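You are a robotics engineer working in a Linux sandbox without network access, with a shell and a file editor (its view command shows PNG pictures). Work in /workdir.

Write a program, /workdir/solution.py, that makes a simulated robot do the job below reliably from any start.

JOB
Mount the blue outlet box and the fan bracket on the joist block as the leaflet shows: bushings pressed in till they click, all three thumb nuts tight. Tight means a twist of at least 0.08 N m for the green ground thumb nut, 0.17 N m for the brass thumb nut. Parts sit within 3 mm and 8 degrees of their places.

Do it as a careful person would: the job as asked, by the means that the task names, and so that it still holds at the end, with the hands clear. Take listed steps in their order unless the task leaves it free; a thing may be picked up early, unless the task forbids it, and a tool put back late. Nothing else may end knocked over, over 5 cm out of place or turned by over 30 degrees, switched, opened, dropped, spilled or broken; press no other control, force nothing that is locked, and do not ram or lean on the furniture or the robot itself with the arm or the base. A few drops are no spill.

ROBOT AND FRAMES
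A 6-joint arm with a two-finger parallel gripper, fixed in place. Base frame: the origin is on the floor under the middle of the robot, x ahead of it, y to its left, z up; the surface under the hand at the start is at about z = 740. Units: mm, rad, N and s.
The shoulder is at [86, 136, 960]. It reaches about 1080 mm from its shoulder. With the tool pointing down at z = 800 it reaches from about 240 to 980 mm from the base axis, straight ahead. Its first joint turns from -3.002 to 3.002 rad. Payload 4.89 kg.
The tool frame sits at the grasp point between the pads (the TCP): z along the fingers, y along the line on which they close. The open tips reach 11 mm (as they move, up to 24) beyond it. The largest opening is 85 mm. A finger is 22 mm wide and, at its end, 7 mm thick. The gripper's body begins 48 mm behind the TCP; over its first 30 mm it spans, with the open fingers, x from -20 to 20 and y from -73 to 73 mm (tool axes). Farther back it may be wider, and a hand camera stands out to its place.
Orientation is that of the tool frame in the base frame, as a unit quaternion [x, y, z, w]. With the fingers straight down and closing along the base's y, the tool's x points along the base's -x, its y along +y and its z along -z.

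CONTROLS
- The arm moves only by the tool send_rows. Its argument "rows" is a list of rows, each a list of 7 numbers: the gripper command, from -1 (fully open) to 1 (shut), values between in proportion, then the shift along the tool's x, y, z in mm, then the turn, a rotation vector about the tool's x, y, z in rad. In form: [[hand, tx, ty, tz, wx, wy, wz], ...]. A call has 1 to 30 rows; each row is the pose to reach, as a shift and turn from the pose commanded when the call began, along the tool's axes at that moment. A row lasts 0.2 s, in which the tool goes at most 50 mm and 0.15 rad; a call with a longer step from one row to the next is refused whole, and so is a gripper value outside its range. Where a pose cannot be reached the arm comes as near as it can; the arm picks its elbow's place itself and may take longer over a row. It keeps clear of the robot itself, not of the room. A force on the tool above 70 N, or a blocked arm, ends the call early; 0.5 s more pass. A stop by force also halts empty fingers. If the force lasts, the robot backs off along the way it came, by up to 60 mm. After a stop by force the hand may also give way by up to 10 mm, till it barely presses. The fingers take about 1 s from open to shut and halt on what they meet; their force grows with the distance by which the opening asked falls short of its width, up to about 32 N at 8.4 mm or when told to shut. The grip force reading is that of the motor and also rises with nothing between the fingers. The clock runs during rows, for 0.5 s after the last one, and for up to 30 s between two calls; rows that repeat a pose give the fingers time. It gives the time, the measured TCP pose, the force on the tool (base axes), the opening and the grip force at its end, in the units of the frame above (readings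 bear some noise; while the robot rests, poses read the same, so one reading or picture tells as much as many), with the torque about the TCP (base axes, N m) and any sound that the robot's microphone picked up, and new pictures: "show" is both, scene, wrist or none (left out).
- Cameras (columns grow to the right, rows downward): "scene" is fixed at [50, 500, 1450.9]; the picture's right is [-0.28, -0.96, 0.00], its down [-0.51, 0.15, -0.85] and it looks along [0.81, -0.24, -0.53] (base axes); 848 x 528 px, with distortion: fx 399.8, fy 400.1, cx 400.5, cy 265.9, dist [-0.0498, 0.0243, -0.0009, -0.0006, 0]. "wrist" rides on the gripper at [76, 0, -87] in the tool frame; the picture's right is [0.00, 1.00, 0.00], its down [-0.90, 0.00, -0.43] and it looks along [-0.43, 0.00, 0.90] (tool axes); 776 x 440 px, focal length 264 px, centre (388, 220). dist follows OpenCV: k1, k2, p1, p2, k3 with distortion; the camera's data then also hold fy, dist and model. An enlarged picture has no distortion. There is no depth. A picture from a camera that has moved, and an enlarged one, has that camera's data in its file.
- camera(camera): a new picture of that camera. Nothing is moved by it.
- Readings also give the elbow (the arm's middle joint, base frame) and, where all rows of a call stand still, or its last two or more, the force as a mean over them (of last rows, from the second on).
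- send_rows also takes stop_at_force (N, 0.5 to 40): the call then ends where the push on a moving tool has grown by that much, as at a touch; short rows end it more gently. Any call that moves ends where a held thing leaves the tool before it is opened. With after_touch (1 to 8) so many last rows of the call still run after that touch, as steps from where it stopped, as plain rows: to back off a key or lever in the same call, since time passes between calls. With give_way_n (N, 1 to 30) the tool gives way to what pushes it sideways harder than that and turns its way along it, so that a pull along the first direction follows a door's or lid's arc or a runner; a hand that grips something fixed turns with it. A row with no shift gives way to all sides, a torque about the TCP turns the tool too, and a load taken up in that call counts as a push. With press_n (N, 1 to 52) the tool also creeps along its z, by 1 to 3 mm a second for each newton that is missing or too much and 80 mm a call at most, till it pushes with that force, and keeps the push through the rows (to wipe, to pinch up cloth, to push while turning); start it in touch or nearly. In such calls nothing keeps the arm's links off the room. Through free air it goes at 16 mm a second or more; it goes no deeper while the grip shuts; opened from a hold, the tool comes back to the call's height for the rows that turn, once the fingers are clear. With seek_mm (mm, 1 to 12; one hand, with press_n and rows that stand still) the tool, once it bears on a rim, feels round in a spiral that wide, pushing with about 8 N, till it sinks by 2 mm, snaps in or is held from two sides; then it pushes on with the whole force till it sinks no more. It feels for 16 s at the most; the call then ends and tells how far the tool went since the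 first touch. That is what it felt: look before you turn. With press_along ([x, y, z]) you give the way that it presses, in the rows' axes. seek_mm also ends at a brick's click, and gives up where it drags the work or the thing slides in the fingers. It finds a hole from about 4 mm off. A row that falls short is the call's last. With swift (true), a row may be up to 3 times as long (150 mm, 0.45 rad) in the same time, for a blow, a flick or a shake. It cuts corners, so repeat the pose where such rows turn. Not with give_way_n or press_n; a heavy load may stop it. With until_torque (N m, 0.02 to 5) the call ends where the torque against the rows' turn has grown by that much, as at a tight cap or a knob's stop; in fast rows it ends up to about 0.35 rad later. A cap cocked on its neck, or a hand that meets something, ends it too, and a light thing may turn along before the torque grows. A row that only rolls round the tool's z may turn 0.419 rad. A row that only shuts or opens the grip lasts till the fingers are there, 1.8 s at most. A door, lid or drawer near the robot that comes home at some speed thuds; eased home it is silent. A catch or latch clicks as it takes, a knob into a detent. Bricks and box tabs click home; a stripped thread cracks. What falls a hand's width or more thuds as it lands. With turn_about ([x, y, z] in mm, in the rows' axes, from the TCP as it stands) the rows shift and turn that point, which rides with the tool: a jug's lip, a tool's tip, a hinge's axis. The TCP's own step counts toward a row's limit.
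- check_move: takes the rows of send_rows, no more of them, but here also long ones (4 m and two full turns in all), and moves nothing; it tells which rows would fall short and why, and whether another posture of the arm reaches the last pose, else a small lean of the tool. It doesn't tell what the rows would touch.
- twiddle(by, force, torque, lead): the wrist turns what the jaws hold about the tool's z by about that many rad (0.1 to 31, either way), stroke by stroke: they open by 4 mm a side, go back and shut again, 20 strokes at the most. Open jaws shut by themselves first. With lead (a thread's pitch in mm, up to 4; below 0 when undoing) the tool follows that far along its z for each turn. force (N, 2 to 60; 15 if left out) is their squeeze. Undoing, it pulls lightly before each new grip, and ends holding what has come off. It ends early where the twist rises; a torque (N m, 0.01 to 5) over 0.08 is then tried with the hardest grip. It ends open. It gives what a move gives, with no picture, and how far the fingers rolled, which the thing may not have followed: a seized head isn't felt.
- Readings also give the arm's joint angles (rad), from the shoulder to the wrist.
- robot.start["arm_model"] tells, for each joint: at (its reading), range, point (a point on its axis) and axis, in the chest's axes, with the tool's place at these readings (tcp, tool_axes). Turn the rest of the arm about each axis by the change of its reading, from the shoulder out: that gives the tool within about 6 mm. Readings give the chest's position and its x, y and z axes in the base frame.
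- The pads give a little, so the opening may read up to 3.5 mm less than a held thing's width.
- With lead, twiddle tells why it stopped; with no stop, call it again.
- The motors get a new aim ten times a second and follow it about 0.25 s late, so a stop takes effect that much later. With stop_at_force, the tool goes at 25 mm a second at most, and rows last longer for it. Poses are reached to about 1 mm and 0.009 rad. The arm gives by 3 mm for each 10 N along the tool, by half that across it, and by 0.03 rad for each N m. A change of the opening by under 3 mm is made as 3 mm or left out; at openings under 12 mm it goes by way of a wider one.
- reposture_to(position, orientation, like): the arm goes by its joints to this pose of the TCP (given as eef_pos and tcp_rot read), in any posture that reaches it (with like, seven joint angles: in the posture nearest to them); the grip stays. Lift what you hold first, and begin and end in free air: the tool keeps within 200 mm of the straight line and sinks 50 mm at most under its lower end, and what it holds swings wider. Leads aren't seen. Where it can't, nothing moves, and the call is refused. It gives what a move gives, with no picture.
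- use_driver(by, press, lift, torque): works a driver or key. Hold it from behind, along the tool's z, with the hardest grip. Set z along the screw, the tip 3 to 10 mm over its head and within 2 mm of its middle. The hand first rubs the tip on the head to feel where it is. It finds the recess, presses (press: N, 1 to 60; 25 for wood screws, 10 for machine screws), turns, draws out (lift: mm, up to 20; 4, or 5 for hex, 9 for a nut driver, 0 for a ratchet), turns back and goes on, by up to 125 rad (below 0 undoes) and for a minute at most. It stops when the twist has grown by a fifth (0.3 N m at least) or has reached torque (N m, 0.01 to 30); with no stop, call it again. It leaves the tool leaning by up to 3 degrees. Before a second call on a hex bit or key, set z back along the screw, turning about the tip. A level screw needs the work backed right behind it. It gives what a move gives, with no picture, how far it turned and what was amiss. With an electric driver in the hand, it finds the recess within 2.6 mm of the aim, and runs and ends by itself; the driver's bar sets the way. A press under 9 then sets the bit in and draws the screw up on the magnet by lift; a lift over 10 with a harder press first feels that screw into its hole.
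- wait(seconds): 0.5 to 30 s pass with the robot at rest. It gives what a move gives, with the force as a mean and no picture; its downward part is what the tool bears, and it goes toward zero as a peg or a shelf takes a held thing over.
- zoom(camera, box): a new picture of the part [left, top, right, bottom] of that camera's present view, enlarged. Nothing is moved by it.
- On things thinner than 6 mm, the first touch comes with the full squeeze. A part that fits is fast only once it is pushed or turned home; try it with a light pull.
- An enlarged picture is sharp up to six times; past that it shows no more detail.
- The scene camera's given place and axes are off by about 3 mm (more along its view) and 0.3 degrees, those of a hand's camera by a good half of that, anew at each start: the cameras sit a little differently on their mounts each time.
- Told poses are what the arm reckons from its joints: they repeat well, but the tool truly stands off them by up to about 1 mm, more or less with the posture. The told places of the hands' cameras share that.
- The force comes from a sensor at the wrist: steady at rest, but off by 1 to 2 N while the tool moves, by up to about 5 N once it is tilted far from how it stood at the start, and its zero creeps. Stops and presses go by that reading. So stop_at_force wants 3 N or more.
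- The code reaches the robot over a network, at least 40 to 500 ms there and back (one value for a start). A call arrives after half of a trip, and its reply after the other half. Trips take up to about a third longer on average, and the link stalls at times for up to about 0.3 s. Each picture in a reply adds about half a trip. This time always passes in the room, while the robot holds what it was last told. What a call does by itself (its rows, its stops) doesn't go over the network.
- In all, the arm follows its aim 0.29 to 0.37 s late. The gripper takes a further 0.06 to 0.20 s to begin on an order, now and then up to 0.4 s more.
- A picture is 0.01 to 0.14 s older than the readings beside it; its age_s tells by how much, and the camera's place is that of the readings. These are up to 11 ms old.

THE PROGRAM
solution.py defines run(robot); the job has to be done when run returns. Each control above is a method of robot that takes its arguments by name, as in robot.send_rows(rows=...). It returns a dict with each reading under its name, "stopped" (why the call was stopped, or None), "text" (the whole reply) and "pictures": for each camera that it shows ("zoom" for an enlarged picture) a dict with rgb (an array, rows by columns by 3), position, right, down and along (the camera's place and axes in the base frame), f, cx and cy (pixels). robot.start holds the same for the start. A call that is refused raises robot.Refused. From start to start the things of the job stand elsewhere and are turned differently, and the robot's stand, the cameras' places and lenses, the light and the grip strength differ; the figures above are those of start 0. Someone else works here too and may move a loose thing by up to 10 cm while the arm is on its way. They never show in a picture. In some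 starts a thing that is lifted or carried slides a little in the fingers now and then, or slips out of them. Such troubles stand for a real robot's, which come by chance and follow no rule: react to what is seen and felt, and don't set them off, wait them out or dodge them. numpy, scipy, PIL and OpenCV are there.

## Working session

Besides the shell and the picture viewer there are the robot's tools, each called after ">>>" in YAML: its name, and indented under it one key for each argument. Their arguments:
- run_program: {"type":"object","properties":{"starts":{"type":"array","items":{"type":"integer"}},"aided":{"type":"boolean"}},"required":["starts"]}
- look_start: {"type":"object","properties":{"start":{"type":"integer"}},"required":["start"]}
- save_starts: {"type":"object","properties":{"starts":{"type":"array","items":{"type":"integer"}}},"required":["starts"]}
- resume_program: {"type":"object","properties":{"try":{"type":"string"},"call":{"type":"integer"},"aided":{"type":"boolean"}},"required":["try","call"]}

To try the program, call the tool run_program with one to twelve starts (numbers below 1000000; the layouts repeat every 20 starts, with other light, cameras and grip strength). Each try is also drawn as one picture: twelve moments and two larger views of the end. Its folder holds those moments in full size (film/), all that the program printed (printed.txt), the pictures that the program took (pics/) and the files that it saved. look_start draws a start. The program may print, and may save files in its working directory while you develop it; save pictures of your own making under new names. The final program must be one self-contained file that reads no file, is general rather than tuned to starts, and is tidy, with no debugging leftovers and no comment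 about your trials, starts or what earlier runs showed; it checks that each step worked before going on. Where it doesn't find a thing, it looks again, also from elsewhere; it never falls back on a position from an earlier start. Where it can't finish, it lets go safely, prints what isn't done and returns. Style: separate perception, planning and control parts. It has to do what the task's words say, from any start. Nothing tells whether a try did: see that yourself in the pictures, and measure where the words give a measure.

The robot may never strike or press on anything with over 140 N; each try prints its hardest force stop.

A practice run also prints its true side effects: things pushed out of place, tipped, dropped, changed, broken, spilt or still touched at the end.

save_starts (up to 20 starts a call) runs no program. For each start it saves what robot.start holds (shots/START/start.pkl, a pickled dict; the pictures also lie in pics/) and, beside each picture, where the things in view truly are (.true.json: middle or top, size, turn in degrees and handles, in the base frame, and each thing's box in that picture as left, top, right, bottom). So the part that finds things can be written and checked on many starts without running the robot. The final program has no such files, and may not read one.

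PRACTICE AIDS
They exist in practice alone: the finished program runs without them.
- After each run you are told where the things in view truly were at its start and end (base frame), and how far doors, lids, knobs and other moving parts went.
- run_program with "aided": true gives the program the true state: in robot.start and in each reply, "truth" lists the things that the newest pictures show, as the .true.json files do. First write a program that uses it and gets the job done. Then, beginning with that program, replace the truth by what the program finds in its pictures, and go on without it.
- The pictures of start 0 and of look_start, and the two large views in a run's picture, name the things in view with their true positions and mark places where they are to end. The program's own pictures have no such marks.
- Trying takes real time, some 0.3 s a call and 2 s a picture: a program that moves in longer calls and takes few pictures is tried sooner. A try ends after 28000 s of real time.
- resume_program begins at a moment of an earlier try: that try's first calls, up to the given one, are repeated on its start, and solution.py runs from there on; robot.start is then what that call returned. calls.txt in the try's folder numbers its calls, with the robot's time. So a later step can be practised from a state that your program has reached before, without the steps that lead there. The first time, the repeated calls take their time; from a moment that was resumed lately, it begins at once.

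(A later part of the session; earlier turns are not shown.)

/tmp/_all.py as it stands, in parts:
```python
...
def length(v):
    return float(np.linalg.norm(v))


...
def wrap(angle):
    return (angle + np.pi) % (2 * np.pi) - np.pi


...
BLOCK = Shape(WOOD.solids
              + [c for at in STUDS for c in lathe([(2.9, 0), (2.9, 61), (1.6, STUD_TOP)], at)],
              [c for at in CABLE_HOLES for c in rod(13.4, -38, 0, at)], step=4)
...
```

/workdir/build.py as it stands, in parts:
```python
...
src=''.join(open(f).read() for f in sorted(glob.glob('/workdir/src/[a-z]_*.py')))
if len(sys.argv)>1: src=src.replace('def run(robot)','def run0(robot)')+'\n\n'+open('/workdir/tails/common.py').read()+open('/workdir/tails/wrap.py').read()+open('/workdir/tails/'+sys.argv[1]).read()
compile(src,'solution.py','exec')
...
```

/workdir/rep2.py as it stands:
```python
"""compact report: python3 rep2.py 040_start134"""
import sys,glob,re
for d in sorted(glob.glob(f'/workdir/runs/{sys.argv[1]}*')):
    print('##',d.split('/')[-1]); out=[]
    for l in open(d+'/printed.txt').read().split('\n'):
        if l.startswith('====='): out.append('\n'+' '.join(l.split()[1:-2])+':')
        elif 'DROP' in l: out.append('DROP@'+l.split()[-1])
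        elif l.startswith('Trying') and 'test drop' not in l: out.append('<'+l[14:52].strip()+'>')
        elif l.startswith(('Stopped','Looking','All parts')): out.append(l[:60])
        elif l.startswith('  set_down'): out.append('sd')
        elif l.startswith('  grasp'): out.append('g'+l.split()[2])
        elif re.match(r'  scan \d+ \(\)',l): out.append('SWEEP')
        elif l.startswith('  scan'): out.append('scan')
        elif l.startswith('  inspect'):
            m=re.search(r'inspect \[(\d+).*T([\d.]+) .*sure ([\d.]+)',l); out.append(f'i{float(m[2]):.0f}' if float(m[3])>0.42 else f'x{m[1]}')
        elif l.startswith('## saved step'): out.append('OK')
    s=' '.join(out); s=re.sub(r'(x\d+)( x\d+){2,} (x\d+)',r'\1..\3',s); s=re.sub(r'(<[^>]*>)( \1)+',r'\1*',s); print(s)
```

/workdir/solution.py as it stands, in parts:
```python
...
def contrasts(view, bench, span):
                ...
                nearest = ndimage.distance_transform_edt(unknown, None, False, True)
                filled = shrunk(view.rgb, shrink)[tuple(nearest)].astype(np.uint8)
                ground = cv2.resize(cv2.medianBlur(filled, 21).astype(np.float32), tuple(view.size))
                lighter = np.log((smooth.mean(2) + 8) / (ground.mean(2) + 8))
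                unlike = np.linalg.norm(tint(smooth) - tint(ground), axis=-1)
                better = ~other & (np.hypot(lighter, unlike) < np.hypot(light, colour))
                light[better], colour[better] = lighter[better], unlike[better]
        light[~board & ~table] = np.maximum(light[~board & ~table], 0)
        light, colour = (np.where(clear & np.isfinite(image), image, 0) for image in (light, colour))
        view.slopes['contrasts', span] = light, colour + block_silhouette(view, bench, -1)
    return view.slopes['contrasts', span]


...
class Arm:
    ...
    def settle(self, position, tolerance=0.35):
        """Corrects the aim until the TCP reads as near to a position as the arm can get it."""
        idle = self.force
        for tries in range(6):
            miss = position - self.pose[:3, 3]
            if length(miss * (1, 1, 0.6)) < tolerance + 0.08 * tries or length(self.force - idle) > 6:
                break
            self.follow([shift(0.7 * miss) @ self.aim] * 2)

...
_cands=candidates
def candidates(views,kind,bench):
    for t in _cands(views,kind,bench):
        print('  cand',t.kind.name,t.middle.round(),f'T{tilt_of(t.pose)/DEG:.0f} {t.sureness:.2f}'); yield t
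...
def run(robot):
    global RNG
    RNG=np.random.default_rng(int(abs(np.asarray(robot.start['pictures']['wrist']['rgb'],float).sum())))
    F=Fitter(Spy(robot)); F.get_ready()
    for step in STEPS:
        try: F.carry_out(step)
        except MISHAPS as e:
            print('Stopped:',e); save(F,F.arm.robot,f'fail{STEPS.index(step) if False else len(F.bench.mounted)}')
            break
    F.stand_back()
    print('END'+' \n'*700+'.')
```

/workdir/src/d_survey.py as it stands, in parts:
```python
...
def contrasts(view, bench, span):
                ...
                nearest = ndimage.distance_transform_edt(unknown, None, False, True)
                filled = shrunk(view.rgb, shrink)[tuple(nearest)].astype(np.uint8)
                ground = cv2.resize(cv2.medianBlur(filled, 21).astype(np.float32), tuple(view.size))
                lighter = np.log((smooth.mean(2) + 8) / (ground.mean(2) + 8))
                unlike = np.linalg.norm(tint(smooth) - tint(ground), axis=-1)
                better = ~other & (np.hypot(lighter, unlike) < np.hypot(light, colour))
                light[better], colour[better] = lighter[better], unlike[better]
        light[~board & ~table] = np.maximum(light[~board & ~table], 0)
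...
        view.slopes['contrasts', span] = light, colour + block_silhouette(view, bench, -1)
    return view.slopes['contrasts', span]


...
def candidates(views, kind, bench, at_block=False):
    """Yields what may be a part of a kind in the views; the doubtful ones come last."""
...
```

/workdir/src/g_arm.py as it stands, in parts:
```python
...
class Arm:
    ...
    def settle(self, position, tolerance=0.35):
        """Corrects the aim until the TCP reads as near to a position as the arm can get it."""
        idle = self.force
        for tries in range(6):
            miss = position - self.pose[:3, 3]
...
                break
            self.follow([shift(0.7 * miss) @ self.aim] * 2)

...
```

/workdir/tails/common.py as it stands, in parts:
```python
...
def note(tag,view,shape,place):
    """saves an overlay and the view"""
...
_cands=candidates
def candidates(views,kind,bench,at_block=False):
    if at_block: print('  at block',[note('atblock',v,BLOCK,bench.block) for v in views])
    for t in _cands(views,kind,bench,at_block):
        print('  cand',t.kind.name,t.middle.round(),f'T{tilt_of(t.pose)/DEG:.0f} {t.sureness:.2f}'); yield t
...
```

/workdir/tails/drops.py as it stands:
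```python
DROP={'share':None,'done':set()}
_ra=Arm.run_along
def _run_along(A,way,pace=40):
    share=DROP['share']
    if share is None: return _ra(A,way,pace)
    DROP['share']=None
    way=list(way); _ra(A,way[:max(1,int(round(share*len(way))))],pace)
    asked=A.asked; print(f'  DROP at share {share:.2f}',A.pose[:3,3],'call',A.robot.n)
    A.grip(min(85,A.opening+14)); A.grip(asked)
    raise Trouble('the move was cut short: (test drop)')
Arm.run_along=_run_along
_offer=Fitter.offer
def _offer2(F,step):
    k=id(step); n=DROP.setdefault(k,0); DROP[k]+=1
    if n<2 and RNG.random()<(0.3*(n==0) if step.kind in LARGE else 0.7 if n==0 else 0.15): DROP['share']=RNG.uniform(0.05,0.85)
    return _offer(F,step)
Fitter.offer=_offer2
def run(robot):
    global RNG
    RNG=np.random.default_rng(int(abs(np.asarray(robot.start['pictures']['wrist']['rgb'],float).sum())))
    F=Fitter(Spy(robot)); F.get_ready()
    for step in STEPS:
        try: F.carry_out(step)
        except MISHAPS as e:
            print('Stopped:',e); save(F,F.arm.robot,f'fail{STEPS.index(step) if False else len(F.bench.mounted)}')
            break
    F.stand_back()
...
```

>>> run_program:
  starts: [139,154,155,156]

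```text
start 139: the program crashed; ended at 871 s after 250 calls; force stops 0; side effects: none; picture: runs/042_start139/film.png
truly, at the start (base frame, mm): blue outlet box middle [748.0, 63.0, 768.0], turned 61.0 degrees; steel spacer middle [435.0, -39.0, 758.0], turned -171.0 degrees; rubber isolator middle [756.0, -485.0, 744.0], turned 78.0 degrees; wide washer middle [628.0, -520.0, 759.0], turned -90.0 degrees; steel spacer middle [570.0, 150.0, 758.0], turned -154.0 degrees; rubber isolator middle [456.0, -441.0, 744.0], turned -30.0 degrees; wide washer middle [568.0, -520.0, 759.0], turned -90.0 degrees; ball seat bracket middle [730.0, -606.0, 774.0], turned 107.0 degrees; green ground thumb nut middle [554.0, -129.0, 756.0], turned -165.0 degrees; cable bushing middle [573.0, -84.0, 758.0], turned 19.0 degrees; brass thumb nut middle [628.0, -585.0, 756.0], turned 90.0 degrees; cable bushing middle [594.0, -32.0, 758.0], turned -4.0 degrees; brass thumb nut middle [568.0, -585.0, 756.0], turned 90.0 degrees; joist block middle [598.0, -290.0, 803.0], turned -90.0 degrees; grey kit board middle [623.0, -290.0, 751.0], turned -90.0 degrees
truly, at the end (base frame, mm): blue outlet box middle [598.0, -290.0, 814.0], turned 91.0 degrees; steel spacer middle [435.0, -39.0, 758.0], turned -171.0 degrees; rubber isolator middle [756.0, -485.0, 744.0], turned 78.0 degrees; wide washer middle [628.0, -520.0, 759.0], turned -90.0 degrees; steel spacer middle [570.0, 150.0, 758.0], turned -154.0 degrees; rubber isolator middle [456.0, -441.0, 744.0], turned -30.0 degrees; wide washer middle [568.0, -520.0, 759.0], turned -90.0 degrees; ball seat bracket middle [730.0, -606.0, 774.0], turned 107.0 degrees; green ground thumb nut middle [598.0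, -290.0, 810.0], turned 114.0 degrees; cable bushing middle [573.0, -84.0, 758.0], turned 19.0 degrees; brass thumb nut middle [628.0, -585.0, 756.0], turned 90.0 degrees; cable bushing middle [574.0, -316.0, 807.0], turned 140.0 degrees; brass thumb nut middle [568.0, -585.0, 756.0], turned 90.0 degrees; joist block middle [598.0, -290.0, 803.0], turned -90.0 degrees; grey kit board middle [623.0, -290.0, 751.0], turned -90.0 degrees; outlet box leaflet middle [886.0, -264.0, 873.0], turned -90.0 degrees
t: (test drop).
  check [50, 51] NONE sup 0.06 in block [-27.36 -28.86  -3.35]
  inspect [52, 53] cable bushing [ 603.4 -132.7  757.8] [ 603.39 -132.66  748.77] T0.0 Y-0.7 sure 0.76 hover -0.3 guesses [0, 0]
  block [54, 55] [0.25 0.03 0.  ] T0.0 Y0.0 sup 0.89 box [-0.14 -0.21  0.37] T0.2 Y-178.7
  inspect [56, 57] cable bushing [ 603.3 -132.8  757.8] [ 603.35 -132.77  748.8 ] T0.0 Y1.3 sure 0.76 hover -0.2 guesses [0, 0]
  grasp lean 0 tilt 0 facing -13 open 28.2+12 probe 0.0 at [ 603.35 -132.77  781.91]
  held 58 [-0.19  0.22 32.8 ] was [-0.19  0.   33.6 ] rot [-0.23  0.17 -0.  ] sup 0.58 free [-0.07  0.32 32.69] [ 0.06  0.39 -0.02] open 28.3
  DROP at share 0.78 [ 578.2 -294.7  931.9] call 213
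Trying again: the move was cut short: (test drop).
  check [59, 60] NONE sup 0.10 in block [-27.52 -28.82  -2.87]
  inspect [61, 62] cable bushing [ 593.3 -307.6  779.8] [ 592.74 -315.48  775.37] T60.8 Y74.9 sure 0.00 hover -19.0 guesses [60, 112]
  block [63, 64] [-0.12 -0.05  0.  ] T0.0 Y-0.0 sup 0.87 box [-0.18 -0.17  0.4 ] T0.2 Y-178.7
  inspect [65, 66] cable bushing [ 608.3 -314.   772.9] [ 605.34 -321.18  768.35] T59.8 Y73.3 sure 0.00 hover -18.9 guesses [60, 60]
  scan 2 ([np.float64(-19.719965539002942)], [np.float64(-5.371854023440505)], np.float64(0.0)) {}
  cand cable bushing [ 514. -269.  765.] T101 0.27
  inspect [67, 68] cable bushing [ 515.8 -267.   754.2] [ 509.21 -267.07  748.08] T47.3 Y3.1 sure 0.00 hover -4.5 guesses [109, 48]
Traceback (most recent call last):
  File "solution.py", line 2404, in run
    try: F.carry_out(step)
         ~~~~~~~~~~~^^^^^^
  File "solution.py", line 2362, in new
    out=old(F,*a,**k)
  File "solution.py", line 2230, in carry_out
    self.fetch(step)
    ~~~~~~~~~~^^^^^^
  File "solution.py", line 2029, in fetch
    thing = self.locate(kind)
  File "solution.py", line 1935, in locate
    self.look_for(known[-1])
    ~~~~~~~~~~~~~^^^^^^^^^^^
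  File "solution.py", line 1924, in look_for
    self.look_at_block_for(kind)
    ~~~~~~~~~~~~~~~~~~~~~~^^^^^^
  File "solution.py", line 1913, in look_at_block_for
    self.adopt(candidates(views, kind, self.bench, at_block=True))
               ~~~~~~~~~~^^^^^^^^^^^^^^^^^^^^^^^^^^^^^^^^^^^^^^^^
TypeError: candidates() got an unexpected keyword argument 'at_block'

start 154: the program crashed; ended at 2665 s after 985 calls; force stops 0; side effects: none; picture: runs/042_start154/film.png
truly, at the start (base frame, mm): blue outlet box middle [624.0, -16.0, 768.0], turned -175.0 degrees; steel spacer middle [506.0, 182.0, 758.0], turned 75.0 degrees; rubber isolator middle [440.0, -264.0, 744.0], turned -11.0 degrees; wide washer middle [578.0, -470.0, 759.0], turned -90.0 degrees; steel spacer middle [437.0, -204.0, 758.0], turned 83.0 degrees; rubber isolator middle [460.0, -479.0, 753.0], turned 85.0 degrees; wide washer middle [518.0, -470.0, 759.0], turned -90.0 degrees; ball seat bracket middle [685.0, -512.0, 774.0], turned 171.0 degrees; green ground thumb nut middle [560.0, 99.0, 756.0], turned 116.0 degrees; cable bushing middle [679.0, 116.0, 758.0], turned -103.0 degrees; brass thumb nut middle [578.0, -535.0, 756.0], turned 90.0 degrees; cable bushing middle [471.0, 80.0, 758.0], turned 63.0 degrees; brass thumb nut middle [518.0, -535.0, 756.0], turned 90.0 degrees; joist block middle [548.0, -240.0, 803.0], turned -90.0 degrees; grey kit board middle [573.0, -240.0, 751.0], turned -90.0 degrees
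truly, at the end (base frame, mm): blue outlet box middle [548.0, -240.0, 814.0], turned 92.0 degrees; steel spacer middle [507.0, -199.0, 816.0], turned 80.0 degrees; wide washer middle [590.0, -283.0, 847.0], turned 8.0 degrees; steel spacer middle [590.0, -282.0, 816.0], turned 118.0 degrees; wide washer middle [491.0, -535.0, 750.0], turned -152.0 degrees; ball seat bracket middle [548.0, -240.0, 868.0], turned -45.0 degrees; green ground thumb nut middle [548.0, -240.0, 810.0], turned 110.0 degrees; cable bushing middle [575.0, -211.0, 801.0], turned -119.0 degrees; brass thumb nut middle [578.0, -535.0, 756.0], turned 90.0 degrees; cable bushing middle [521.0, -269.0, 801.0], turned -55.0 degrees; brass thumb nut middle [518.0, -535.0, 756.0], turned 90.0 degrees; joist block middle [548.0, -240.0, 803.0], turned -90.0 degrees; grey kit board middle [573.0, -240.0, 751.0], turned -90.0 degrees; outlet box leaflet middle [839.0, -219.0, 873.0], turned -85.0 degrees
.8   745.42] T26.2 Y89.8 sure 0.00 hover -4.5 guesses [26, 29]
  block [266, 267] [-0.03  0.04  0.  ] T0.0 Y-0.1 sup 0.86 box [0.08 0.17 0.58] T0.3 Y1.7
  inspect [268, 269] wide washer [ 530.  -317.4  700.7] [ 530.1  -317.84  699.85] T26.0 Y84.8 sure 0.00 hover -44.9 guesses [24, 0]
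  scan 4 ([np.float64(-17.88529632698055)], [np.float64(-97.70769372719428)], np.float64(0.0)) {}
  cand wide washer [ 512. -465.  766.] T51 0.43
  inspect [270, 271] wide washer [ 514.2 -465.7  757.1] [ 513.88 -466.21  756.33] T38.6 Y72.4 sure 0.21 hover -2.7 guesses [47, 37]
  cand wide washer [ 571. -465.  765.] T43 0.40
  inspect [272, 273] wide washer [ 577.5 -466.2  752.7] [ 576.84 -466.53  752.  ] T48.4 Y22.2 sure 0.00 hover -4.3 guesses [51, 34]
  cand wide washer [ 464. -298.  752.] T10 0.39
  inspect [274, 275] wide washer [ 461.1 -299.   755.6] [ 461.46 -299.2   754.69] T24.0 Y158.7 sure 0.14 hover 1.3 guesses [30, 21]
  cand wide washer [ 464. -297.  750.] T0 0.34
  inspect [276, 277] wide washer [ 462.1 -297.8  753. ] [ 462.66 -298.04  752.19] T38.6 Y154.2 sure 0.13 hover -3.4 guesses [29, 19]
  cand wide washer [ 512. -523.  759.] T56 0.34
  inspect [278, 279] wide washer [ 521.  -537.8  755.3] [ 521.25 -538.2   754.45] T30.5 Y126.7 sure 0.03 hover -0.1 guesses [30, 20]
  cand wide washer [ 464. -262.  750.] T0 0.32
  inspect [280, 281] wide washer [ 447.2 -222.5  745. ] [ 446.38 -222.51  744.43] T54.0 Y-0.7 sure 0.00 hover -4.4 guesses [54, 29]
Traceback (most recent call last):
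  File "solution.py", line 2404, in run
    try: F.carry_out(step)
         ~~~~~~~~~~~^^^^^^
  File "solution.py", line 2362, in new
    out=old(F,*a,**k)
  File "solution.py", line 2230, in carry_out
    self.fetch(step)
    ~~~~~~~~~~^^^^^^
  File "solution.py", line 2029, in fetch
    thing = self.locate(kind)
  File "solution.py", line 1935, in locate
    self.look_for(known[-1])
    ~~~~~~~~~~~~~^^^^^^^^^^^
  File "solution.py", line 1924, in look_for
    self.look_at_block_for(kind)
    ~~~~~~~~~~~~~~~~~~~~~~^^^^^^
  File "solution.py", line 1913, in look_at_block_for
    self.adopt(candidates(views, kind, self.bench, at_block=True))
               ~~~~~~~~~~^^^^^^^^^^^^^^^^^^^^^^^^^^^^^^^^^^^^^^^^
TypeError: candidates() got an unexpected keyword argument 'at_block'

start 155: the program ran to its end; ended at 2878 s after 971 calls; force stops 0; side effects: none; picture: runs/042_start155/film.png
truly, at the start (base frame, mm): blue outlet box middle [785.0, 181.0, 759.0], turned 147.0 degrees; steel spacer middle [436.0, -124.0, 758.0], turned -46.0 degrees; rubber isolator middle [481.0, -334.0, 753.0], turned -87.0 degrees; wide washer middle [578.0, -370.0, 759.0], turned -90.0 degrees; steel spacer middle [663.0, 18.0, 767.0], turned -55.0 degrees; rubber isolator middle [698.0, -258.0, 751.0], turned 124.0 degrees; wide washer middle [518.0, -370.0, 759.0], turned -90.0 degrees; ball seat bracket middle [725.0, -424.0, 771.0], turned 169.0 degrees; green ground thumb nut middle [619.0, 26.0, 756.0], turned -49.0 degrees; cable bushing middle [436.0, 212.0, 754.0], turned 90.0 degrees; brass thumb nut middle [578.0, -435.0, 756.0], turned 90.0 degrees; cable bushing middle [560.0, 100.0, 758.0], turned -77.0 degrees; brass thumb nut middle [518.0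, -435.0, 756.0], turned 90.0 degrees; joist block middle [548.0, -140.0, 803.0], turned -90.0 degrees; grey kit board middle [573.0, -140.0, 751.0], turned -90.0 degrees; outlet box leaflet middle [833.0, -143.0, 873.0], turned -89.0 degrees
truly, at the end (base frame, mm): blue outlet box middle [548.0, -140.0, 814.0], turned 91.0 degrees; wide washer middle [590.0, -182.0, 847.0], turned -78.0 degrees; steel spacer middle [506.0, -99.0, 816.0], turned -1.0 degrees; wide washer middle [507.0, -98.0, 847.0], turned -13.0 degrees; ball seat bracket middle [548.0, -140.0, 868.0], turned -45.0 degrees; green ground thumb nut middle [548.0, -140.0, 810.0], turned -55.0 degrees; cable bushing middle [576.0, -112.0, 801.0], turned 115.0 degrees; brass thumb nut middle [506.0, -98.0, 855.0], turned 93.0 degrees; cable bushing middle [520.0, -168.0, 801.0], turned 141.0 degrees; brass thumb nut middle [591.0, -182.0, 855.0], turned 78.0 degrees; joist block middle [549.0, -140.0, 803.0], turned -90.0 degrees; grey kit board middle [573.0, -140.0, 751.0], turned -90.0 degrees; outlet box leaflet middle [834.0, -144.0, 873.0], turned -90.0 degrees
_force': 6} 12 p [506.4, -98.5, 884.0] F [-0.1, 0.3, 1.4] T [-0.02, 0.0, 0.01] o 23.9 39.5 stopped in row 7: the force on the tool changed by as much as was asked; the commanded pose now lies on the ro
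  height 6.72 lateral [-0.42  0.1 ]
   [952] twiddle {'by': 12, 'force': 15, 'torque': 0.23, 'lead': 1.0} 0 p [506.6, -98.4, 882.7] F [-0.3, 0.1, 1.2] T [0.02, -0.06, 0.01] o 35.6 0.1 mean force: [-0.22, 0.27, 1.01] | fingers rolled: 12.008 | strokes: 5
   [959] twiddle {'by': 15, 'force': 15, 'torque': 0.23, 'lead': 0.25} 0 p [506.9, -98.2, 878.8] F [0.0, 0.1, 0.6] T [0.02, -0.01, 0.01] o 35.6 0.2 mean force: [-0.06, 0.22, 0.64] | fingers rolled: 14.992 | strokes: 6
   [962] twiddle {'by': 15, 'force': 15, 'torque': 0.23, 'lead': 0.25} 0 p [506.6, -98.9, 879.1] F [0.0, 0.3, 0.5] T [-0.02, -0.03, -0.01] o 36.3 0.0 mean force: [-0.04, 0.27, 0.47] | fingers rolled: 10.961 | strokes: 6 | stopped: the twist at the wrist rose to the torque asked for
  check [257, 258] [-0.03  0.27 -0.03] T0.8 Y2.6 sup 0.57 in block [-41.95  42.02  52.97]
## saved step12 at call 969, pics 323, t=2873.0
END 
 
 
 
 
 
 
 
 
 
 
 
 
 
 
 
 
 
 
 
 
 
 
 
 
 
 
 
 
 
 
 
 
 
 
 
 
 
 
 
 
 
 
 
 
 
 
 
 
 
 
 
 
 
 
 
 
 
 
 
 
 
 
 
 
 
 
 
 
 
 
 
 
 
 
 
 
 
 
 
 
 
 
 
 
 
 
 
 
 
 
 
 
 
 
 
 
 
 
 
 
 
 
 
 
 
 
 
 
 
 
 
 
 
 
 
 
 
 
 
 
 
 
 
 
 
 
 
 
 
 
 
 
 
 
 
 
 
 
 
 
 
 
 
 
 
 
 
 
 
 
 
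 
 
 
 
 
 
 
 
 
 
 
 
 
 
 
 
 
 
 
 
 
 
 
 
 
 
 
 
 
 
 
 
 
 
 
 
 
 
 
 
 
 
 
 
 
 
 
 
 
 
 
 
 
 
 
 
 
 
 
 
 
 
 
 
 
 
 
 
 
 
 
 
 
 
 
 
 
 
 
 
 
 
 
 
 
 
 
 
 
 
 
 
 
 
 
 
 
 
 
 
 
 
 
 
 
 
 
 
 
 
 
 
 
 
 
 
 
 
 
 
 
 
 
 
 
 
 
 
 
 
 
 
 
 
 
 
 
 
 
 
 
 
 
 
 
 
 
 
 
 
 
 
 
 
 
 
 
 
 
 
 
 
 
 
 
 
 
 
 
 
 
 
 
 
 
 
 
 
 
 
 
 
 
 
 
 
 
 
 
 
 
 
 
 
 
 
 
 
 
 
 
 
 
 
 
 
 
 
 
 
 
 
 
 
 
 
 
 
 
 
 
 
 
 
 
 
 
 
 
 
 
 
 
 
 
 
 
 
 
 
 
 
 
 
 
 
 
 
 
 
 
 
 
 
 
 
 
 
 
 
 
 
 
 
 
 
 
 
 
 
 
 
 
 
 
 
 
 
 
 
 
 
 
 
 
 
 
 
 
 
 
 
 
 
 
 
 
 
 
 
 
 
 
 
 
 
 
 
 
 
 
 
 
 
 
 
 
 
 
 
 
 
 
 
 
 
 
 
 
 
 
 
 
 
 
 
 
 
 
 
 
 
 
 
 
 
 
 
 
 
 
 
 
 
 
 
 
 
 
 
 
 
 
 
 
 
 
 
 
 
 
 
 
 
 
 
 
 
 
 
 
 
 
 
 
 
 
 
 
 
 
 
 
 
 
 
 
 
 
 
 
 
 
 
 
 
 
 
 
 
 
 
 
 
 
 
 
 
 
 
 
 
 
 
 
 
 
 
 
 
 
 
 
 
 
 
 
 
 
 
 
 
 
 
 
 
 
 
 
 
 
 
 
 
 
 
 
 
 
 
 
 
 
 
 
 
 
 
 
 
 
 
 
 
 
 
 
 
 
 
 
 
 
 
 
 
 
 
 
 
 
 
 
 
 
 
 
 
 
 
 
 
 
 
 
 
 
 
 
 
 
 
 
 
 
 
 
 
 
 
 
 
 
 
 
 
 
 
 
 
 
 
 
 
 
 
 
 
 
 
 
 
 
 
 
 
 
 
.

start 156: the program ran to its end; ended at 2637 s after 922 calls; force stops 1, the hardest at 70 N; side effects: none; picture: runs/042_start156/film.png
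truly, at the start (base frame, mm): blue outlet box middle [618.0, -28.0, 768.0], turned -90.0 degrees; steel spacer middle [461.0, 49.0, 767.0], turned 112.0 degrees; rubber isolator middle [661.0, -288.0, 753.0], turned -83.0 degrees; wide washer middle [578.0, -470.0, 759.0], turned -90.0 degrees; steel spacer middle [469.0, -67.0, 767.0], turned -34.0 degrees; rubber isolator middle [480.0, -467.0, 753.0], turned -104.0 degrees; wide washer middle [518.0, -470.0, 759.0], turned -90.0 degrees; ball seat bracket middle [693.0, -539.0, 774.0], turned 8.0 degrees; green ground thumb nut middle [682.0, 61.0, 756.0], turned 156.0 degrees; cable bushing middle [788.0, 70.0, 749.0], turned 168.0 degrees; brass thumb nut middle [578.0, -535.0, 756.0], turned 90.0 degrees; cable bushing middle [650.0, 157.0, 749.0], turned -15.0 degrees; brass thumb nut middle [518.0, -535.0, 756.0], turned 90.0 degrees
truly, at the end (base frame, mm): blue outlet box middle [548.0, -241.0, 814.0], turned -89.0 degrees; steel spacer middle [506.0, -198.0, 816.0], turned 152.0 degrees; wide washer middle [590.0, -282.0, 847.0], turned -72.0 degrees; steel spacer middle [590.0, -282.0, 816.0], turned 35.0 degrees; rubber isolator middle [507.0, -198.0, 838.0], turned 180.0 degrees; wide washer middle [507.0, -198.0, 847.0], turned 23.0 degrees; ball seat bracket middle [549.0, -241.0, 868.0], turned -45.0 degrees; green ground thumb nut middle [548.0, -241.0, 810.0], turned 127.0 degrees; cable bushing middle [575.0, -212.0, 801.0], turned -156.0 degrees; brass thumb nut middle [590.0, -282.0, 855.0], turned 90.0 degrees; cable bushing middle [521.0, -269.0, 801.0], turned -127.0 degrees; brass thumb nut middle [506.0, -198.0, 855.0], turned 145.0 degrees; joist block middle [548.0, -240.0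, 803.0], turned -90.0 degrees; grey kit board middle [573.0, -240.0, 751.0], turned -90.0 degrees; outlet box leaflet middle [845.0, -226.0, 873.0], turned -91.0 degrees
he tool changed by as much as was asked; the commanded pose now lies on the ro
  height 6.50 lateral [-0.04 -0.17]
   [900] twiddle {'by': 12, 'force': 15, 'torque': 0.23, 'lead': 1.0} 0 p [506.7, -198.2, 882.6] F [0.1, 0.7, -1.4] T [-0.08, -0.02, -0.01] o 34.7 0.0 mean force: [0.08, 0.69, -1.48] | stops so far: 1, the hardest at 70 N | fingers rolled: 12.008 | strokes: 5
   [909] twiddle {'by': 15, 'force': 15, 'torque': 0.23, 'lead': 0.25} 0 p [506.6, -197.6, 879.9] F [0.2, 0.7, -1.8] T [-0.09, -0.01, -0.02] o 34.7 0.0 mean force: [0.15, 0.68, -2.22] | stops so far: 1, the hardest at 70 N | fingers rolled: 14.992 | strokes: 6
   [913] twiddle {'by': 15, 'force': 15, 'torque': 0.23, 'lead': 0.25} 0 p [506.0, -198.0, 878.1] F [0.1, 1.1, -1.5] T [-0.16, -0.02, -0.03] o 34.5 0.1 mean force: [0.09, 1.09, -1.47] | stops so far: 1, the hardest at 70 N | fingers rolled: 10.961 | strokes: 6 | stopped: the twist at the wrist rose to the torque asked for
  check [248, 249] [0.01 0.06 0.53] T0.7 Y4.2 sup 0.59 in block [-42.31  41.91  53.53]
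## saved step12 at call 920, pics 295, t=2632.1
END 
 
 
 
 
 
 
 
 
 
 
 
 
 
 
 
 
 
 
 
 
 
 
 
 
 
 
 
 
 
 
 
 
 
 
 
 
 
 
 
 
 
 
 
 
 
 
 
 
 
 
 
 
 
 
 
 
 
 
 
 
 
 
 
 
 
 
 
 
 
 
 
 
 
 
 
 
 
 
 
 
 
 
 
 
 
 
 
 
 
 
 
 
 
 
 
 
 
 
 
 
 
 
 
 
 
 
 
 
 
 
 
 
 
 
 
 
 
 
 
 
 
 
 
 
 
 
 
 
 
 
 
 
 
 
 
 
 
 
 
 
 
 
 
 
 
 
 
 
 
 
 
 
 
 
 
 
 
 
 
 
 
 
 
 
 
 
 
 
 
 
 
 
 
 
 
 
 
 
 
 
 
 
 
 
 
 
 
 
 
 
 
 
 
 
 
 
 
 
 
 
 
 
 
 
 
 
 
 
 
 
 
 
 
 
 
 
 
 
 
 
 
 
 
 
 
 
 
 
 
 
 
 
 
 
 
 
 
 
 
 
 
 
 
 
 
 
 
 
 
 
 
 
 
 
 
 
 
 
 
 
 
 
 
 
 
 
 
 
 
 
 
 
 
 
 
 
 
 
 
 
 
 
 
 
 
 
 
 
 
 
 
 
 
 
 
 
 
 
 
 
 
 
 
 
 
 
 
 
 
 
 
 
 
 
 
 
 
 
 
 
 
 
 
 
 
 
 
 
 
 
 
 
 
 
 
 
 
 
 
 
 
 
 
 
 
 
 
 
 
 
 
 
 
 
 
 
 
 
 
 
 
 
 
 
 
 
 
 
 
 
 
 
 
 
 
 
 
 
 
 
 
 
 
 
 
 
 
 
 
 
 
 
 
 
 
 
 
 
 
 
 
 
 
 
 
 
 
 
 
 
 
 
 
 
 
 
 
 
 
 
 
 
 
 
 
 
 
 
 
 
 
 
 
 
 
 
 
 
 
 
 
 
 
 
 
 
 
 
 
 
 
 
 
 
 
 
 
 
 
 
 
 
 
 
 
 
 
 
 
 
 
 
 
 
 
 
 
 
 
 
 
 
 
 
 
 
 
 
 
 
 
 
 
 
 
 
 
 
 
 
 
 
 
 
 
 
 
 
 
 
 
 
 
 
 
 
 
 
 
 
 
 
 
 
 
 
 
 
 
 
 
 
 
 
 
 
 
 
 
 
 
 
 
 
 
 
 
 
 
 
 
 
 
 
 
 
 
 
 
 
 
 
 
 
 
 
 
 
 
 
 
 
 
 
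 
 
 
 
 
 
 
 
 
 
 
 
 
 
 
 
 
 
 
 
 
 
 
 
 
 
 
 
 
 
 
 
 
 
 
 
 
 
 
 
 
 
 
 
 
 
 
 
 
 
 
 
 
 
 
 
 
 
 
 
 
 
 
 
 
 
 
 
 
 
 
 
 
 
 
 
 
 
 
 
 
 
 
 
 
 
 
 
 
 
 
 
 
 
 
 
 
 
 
 
 
 
 
 
 
 
 
 
 
 
 
 
 
 
 
 
 
 
 
 
 
 
 
 
 
.
```

```bash
cd /workdir && python3 - <<'E'
import glob
for f in ('tails/common.py','tails/wrap.py'):
    s=open(f).read()
    t=s.replace("def candidates(views,kind,bench):\n    for t in _cands(views,kind,bench):","def candidates(views,kind,bench,at_block=False):\n    if at_block: print('  at block',[note('atblock',v,BLOCK,bench.block) for v in views])\n    for t in _cands(views,kind,bench,at_block):")
    print(f,t!=s); open(f,'w').write(t)
s=open('tails/drops.py').read().replace("print('END'+' \\n'*700+'.')","print('END'+' '*1500+'.')"); open('tails/drops.py','w').write(s)
def sub(f,a,b,n=1):
    f='src/'+f; s=open(f).read(); assert s.count(a)==n,(f,a,s.count(a)); open(f,'w').write(s.replace(a,b))
sub('d_survey.py','''        light, colour = (np.where(clear & np.isfinite(image), image, 0) for image in (light, colour))
''','''        light, colour = np.where(clear & np.isfinite([light, colour]), [light, colour], 0)
''')
sub('g_arm.py','''            if length(miss * (1, 1, 0.6)) < tolerance + 0.08 * tries or length(self.force - idle) > 6:
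''','''            touching = length(self.force - idle) > 6
            if touching or length(miss * (1, 1, 0.6)) < tolerance + 0.08 * tries:
''')
E
python3 rep2.py 042 | cut -c1-200; grep -m1 -B6 -A5 "hardest at 70" runs/042_start156/printed.txt | cut -c1-330
```

```text
tails/common.py True
tails/wrap.py False
## 042_start139
SWEEP i6 i0 i0 i0 i0 i0 i0 i0 i0 i0 i0 i0 i0 
0 blue outlet box: i6 g0 OK 
1 green ground thumb nut: i0 g0 OK 
2 cable bushing: i0 g0 DROP@184 i0 i0 g0 DROP@213 x61 x65 scan x67
## 042_start154
SWEEP i0 i0 i0 i0 i0 i0 i0 i0 i0 i0 i0 i0 i0 
0 blue outlet box: i0 g0 OK 
1 green ground thumb nut: i0 g0 <the green ground thumb nut has moved.> x42 scan i0 i0 g0 DROP@172 i0 i0 g0 OK 
2 cable bushing: i0 g0 DROP@248 i0 i0 g0 OK 
3 cable bushing: i0 g0 DROP@314 x87 x91 scan i180 i180 g144 sd i91 g60 sd i0 g0 OK 
4 steel spacer: i0 g0 DROP@422 i0 i0 g0 DROP@450 i90 i90 g90 <the steel spacer is not in the fingers> i90 g72 sd i0 g0 <the move was cut short: stopped in row> i0 i0 g0 OK 
5 steel spacer: i0 g0 DROP@571 i90 i89 g60 sd i0 g0 OK 
6 rubber isolator: i0 g30 sd i0 g0 DROP@662 i0 i0 g0 OK 
7 rubber isolator: i0 g0 DROP@721 i0 i0 g0 DROP@749 i0 i0 g0 OK 
8 fan bracket: i0 g0 OK 
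9 wide washer: i0 g0 DROP@837 i0 i0 g0 DROP@865 i0 i0 g20 OK 
10 wide washer: i0 g0 DROP@928 x264 x268 scan x270..x280
## 042_start155
SWEEP i0 i5 i0 i0 x9..x15 i42 i0 i0 x23 i90 i0 i0 i0 i0 
0 blue outlet box: i0 g0 DROP@130 i6 i6 g0 OK 
1 green ground thumb nut: i0 g0 OK 
2 cable bushing: x64 i90 g60 sd i0 g0 OK 
3 cable bushing: i0 g0 OK 
4 steel spacer: i0 g0 OK 
5 steel spacer: i0 g0 DROP@362 i0 i0 g0 OK 
6 rubber isolator: i0 g0 DROP@424 i0 i0 g0 DROP@453 i0 i0 g0 OK 
7 rubber isolator: i40 g48 sd i0 g0 DROP@531 x149 x153 scan i0 i0 g0 OK 
8 fan bracket: i5 g0 DROP@603 i4 i4 g0 OK 
9 wide washer: i0 g0 DROP@662 i0 i0 g0 OK 
10 wide washer: i0 g0 DROP@721 i0 i0 g20 <the wide washer is not in the fingers.> i0 g20 <the place for the wide washer has move> sd i0 g20 OK 
11 brass thumb nut: i0 g0 DROP@827 i0 i0 g0 OK 
12 brass thumb nut: SWEEP i0 i0 g0 OK
## 042_start156
SWEEP i0 i0 i0 i0 i0 i0 i0 i0 i0 i0 i0 i0 i0 
0 blue outlet box: i0 g0 OK 
1 green ground thumb nut: i0 g0 OK 
2 cable bushing: i0 g0 OK 
3 cable bushing: i0 g0 DROP@227 x61 x65 scan i179 i179 g120 sd i93 g60 sd i0 g0 OK 
4 steel spacer: i0 g0 DROP@340 i0 i0 g0 sd i0 g0 DROP@386 x101 x105 scan i90 i90 g36 sd i0 g0 OK 
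5 steel spacer: i0 g0 DROP@477 i90 i90 g60 sd i0 g0 OK 
6 rubber isolator: i0 g0 <the rubber isolator is not in the fing> x147 scan i0 i0 g0 DROP@581 i0 i0 g0 OK 
7 rubber isolator: i0 g0 DROP@638 i0 i0 g0 OK 
8 fan bracket: i0 g0 OK 
9 wide washer: i0 g0 OK 
10 wide washer: i0 g0 DROP@758 i0 i0 g20 <the place for the wide washer has move> OK 
11 brass thumb nut: i0 g0 OK 
12 brass thumb nut: i0 g0 DROP@860 i0 i0 g0 OK
  check [208, 209] NONE sup 0.12 in block [-42.  42.  51.]
  inspect [210, 211] wide washer [ 526.6 -382.6  749.3] [ 526.65 -382.59  748.35] T0.0 Y-0.0 sure 0.72 hover -0.1 guesses [0, 0]
  block [212, 213] [0.2  0.16 0.  ] T0.0 Y0.0 sup 0.86 box [-0.55 -0.36  0.55] T0.1 Y1.1
  inspect [214, 215] wide washer [ 526.5 -382.4  749.5] [ 526.53 -382.41  748.5 ] T0.0 Y0.0 sure 0.73 hover 0.0 guesses [0, 0]
  grasp lean 20 tilt 20 facing -75 open 22.0+8 probe 5.0 at [ 526.41 -381.97  777.31]
   [784] send_rows {'stop_at_force': 3} 10 p [526.6, -382.6, 774.9] F [0.5, 0.1, -0.5] T [0.01, 0.05, 0.01] o 31.3 0.1 stopped in row 10: the force on the tool changed by as much as was asked; the commanded pose now lies on the r
   [786] send_rows {} 3 p [525.6, -382.7, 775.3] F [-0.2, 0.7, 0.2] T [0.01, 0.0, 0.0] o 20.7 42.5 mean force: [-0.59, -0.49, 6.71] | stops so far: 1, the hardest at 70 N | stopped in row 3: the force on the tool passed its limit at 70 N (the readings are from after the stop); the c
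  held 216 [-8.65 -0.02 25.41] was [-8.97  0.   25.25] rot [-0.01 -0.07 -0.  ] sup 0.78 free [-8.23 -0.04 24.88] [-0.25  0.89 -0.  ] open 20.7
  held 217 [-8.51 -0.02 25.22] was [-8.65 -0.02 25.41] rot [-0.01  0.06 -0.  ] sup 0.77 free [-8.15 -0.03 24.75] [-0.16  1.28  0.  ] open 20.7
  drift 218 None sup 0.10
Trying again: the place for the wide washer has moved.
  held 219 [-8.47 -0.02 25.16] was [-8.51 -0.02 25.22] rot [-0.01  0.07 -0.  ] sup 0.80 free [-8.17 -0.03 24.77] [-0.21  1.16 -0.  ] open 20.7
```

```bash
cd /workdir; ls; wc -l src/*.py
```

```text
b_inspect.py
b_survey.py
bench_lib.py
build.py
corr2.pkl
dev.py
geo.py
mont.py
nm.py
pics
rep.py
rep2.py
runs
shots
solution.py
src
src_v1
src_v2
src_v3
start0
t1.py
t10.py
t11.py
t12.py
t13.py
t14.py
t15.py
t16.py
t17.py
t2.py
t20.py
t21.py
t22.py
t23.py
t24.py
t25.py
t26.py
t27.py
t28.py
t29.py
t3.py
t30.py
t31.py
t32.py
t4.py
t5.py
t6.py
t7.py
t8.py
t9.py
tab.py
tails
xlib.py
   229 src/a_geometry.py
   114 src/b_models.py
   244 src/c_vision.py
   454 src/d_survey.py
   198 src/e_bench.py
   341 src/f_plan.py
   125 src/g_arm.py
   540 src/i_job.py
    18 src/z_run.py
  2263 total
```

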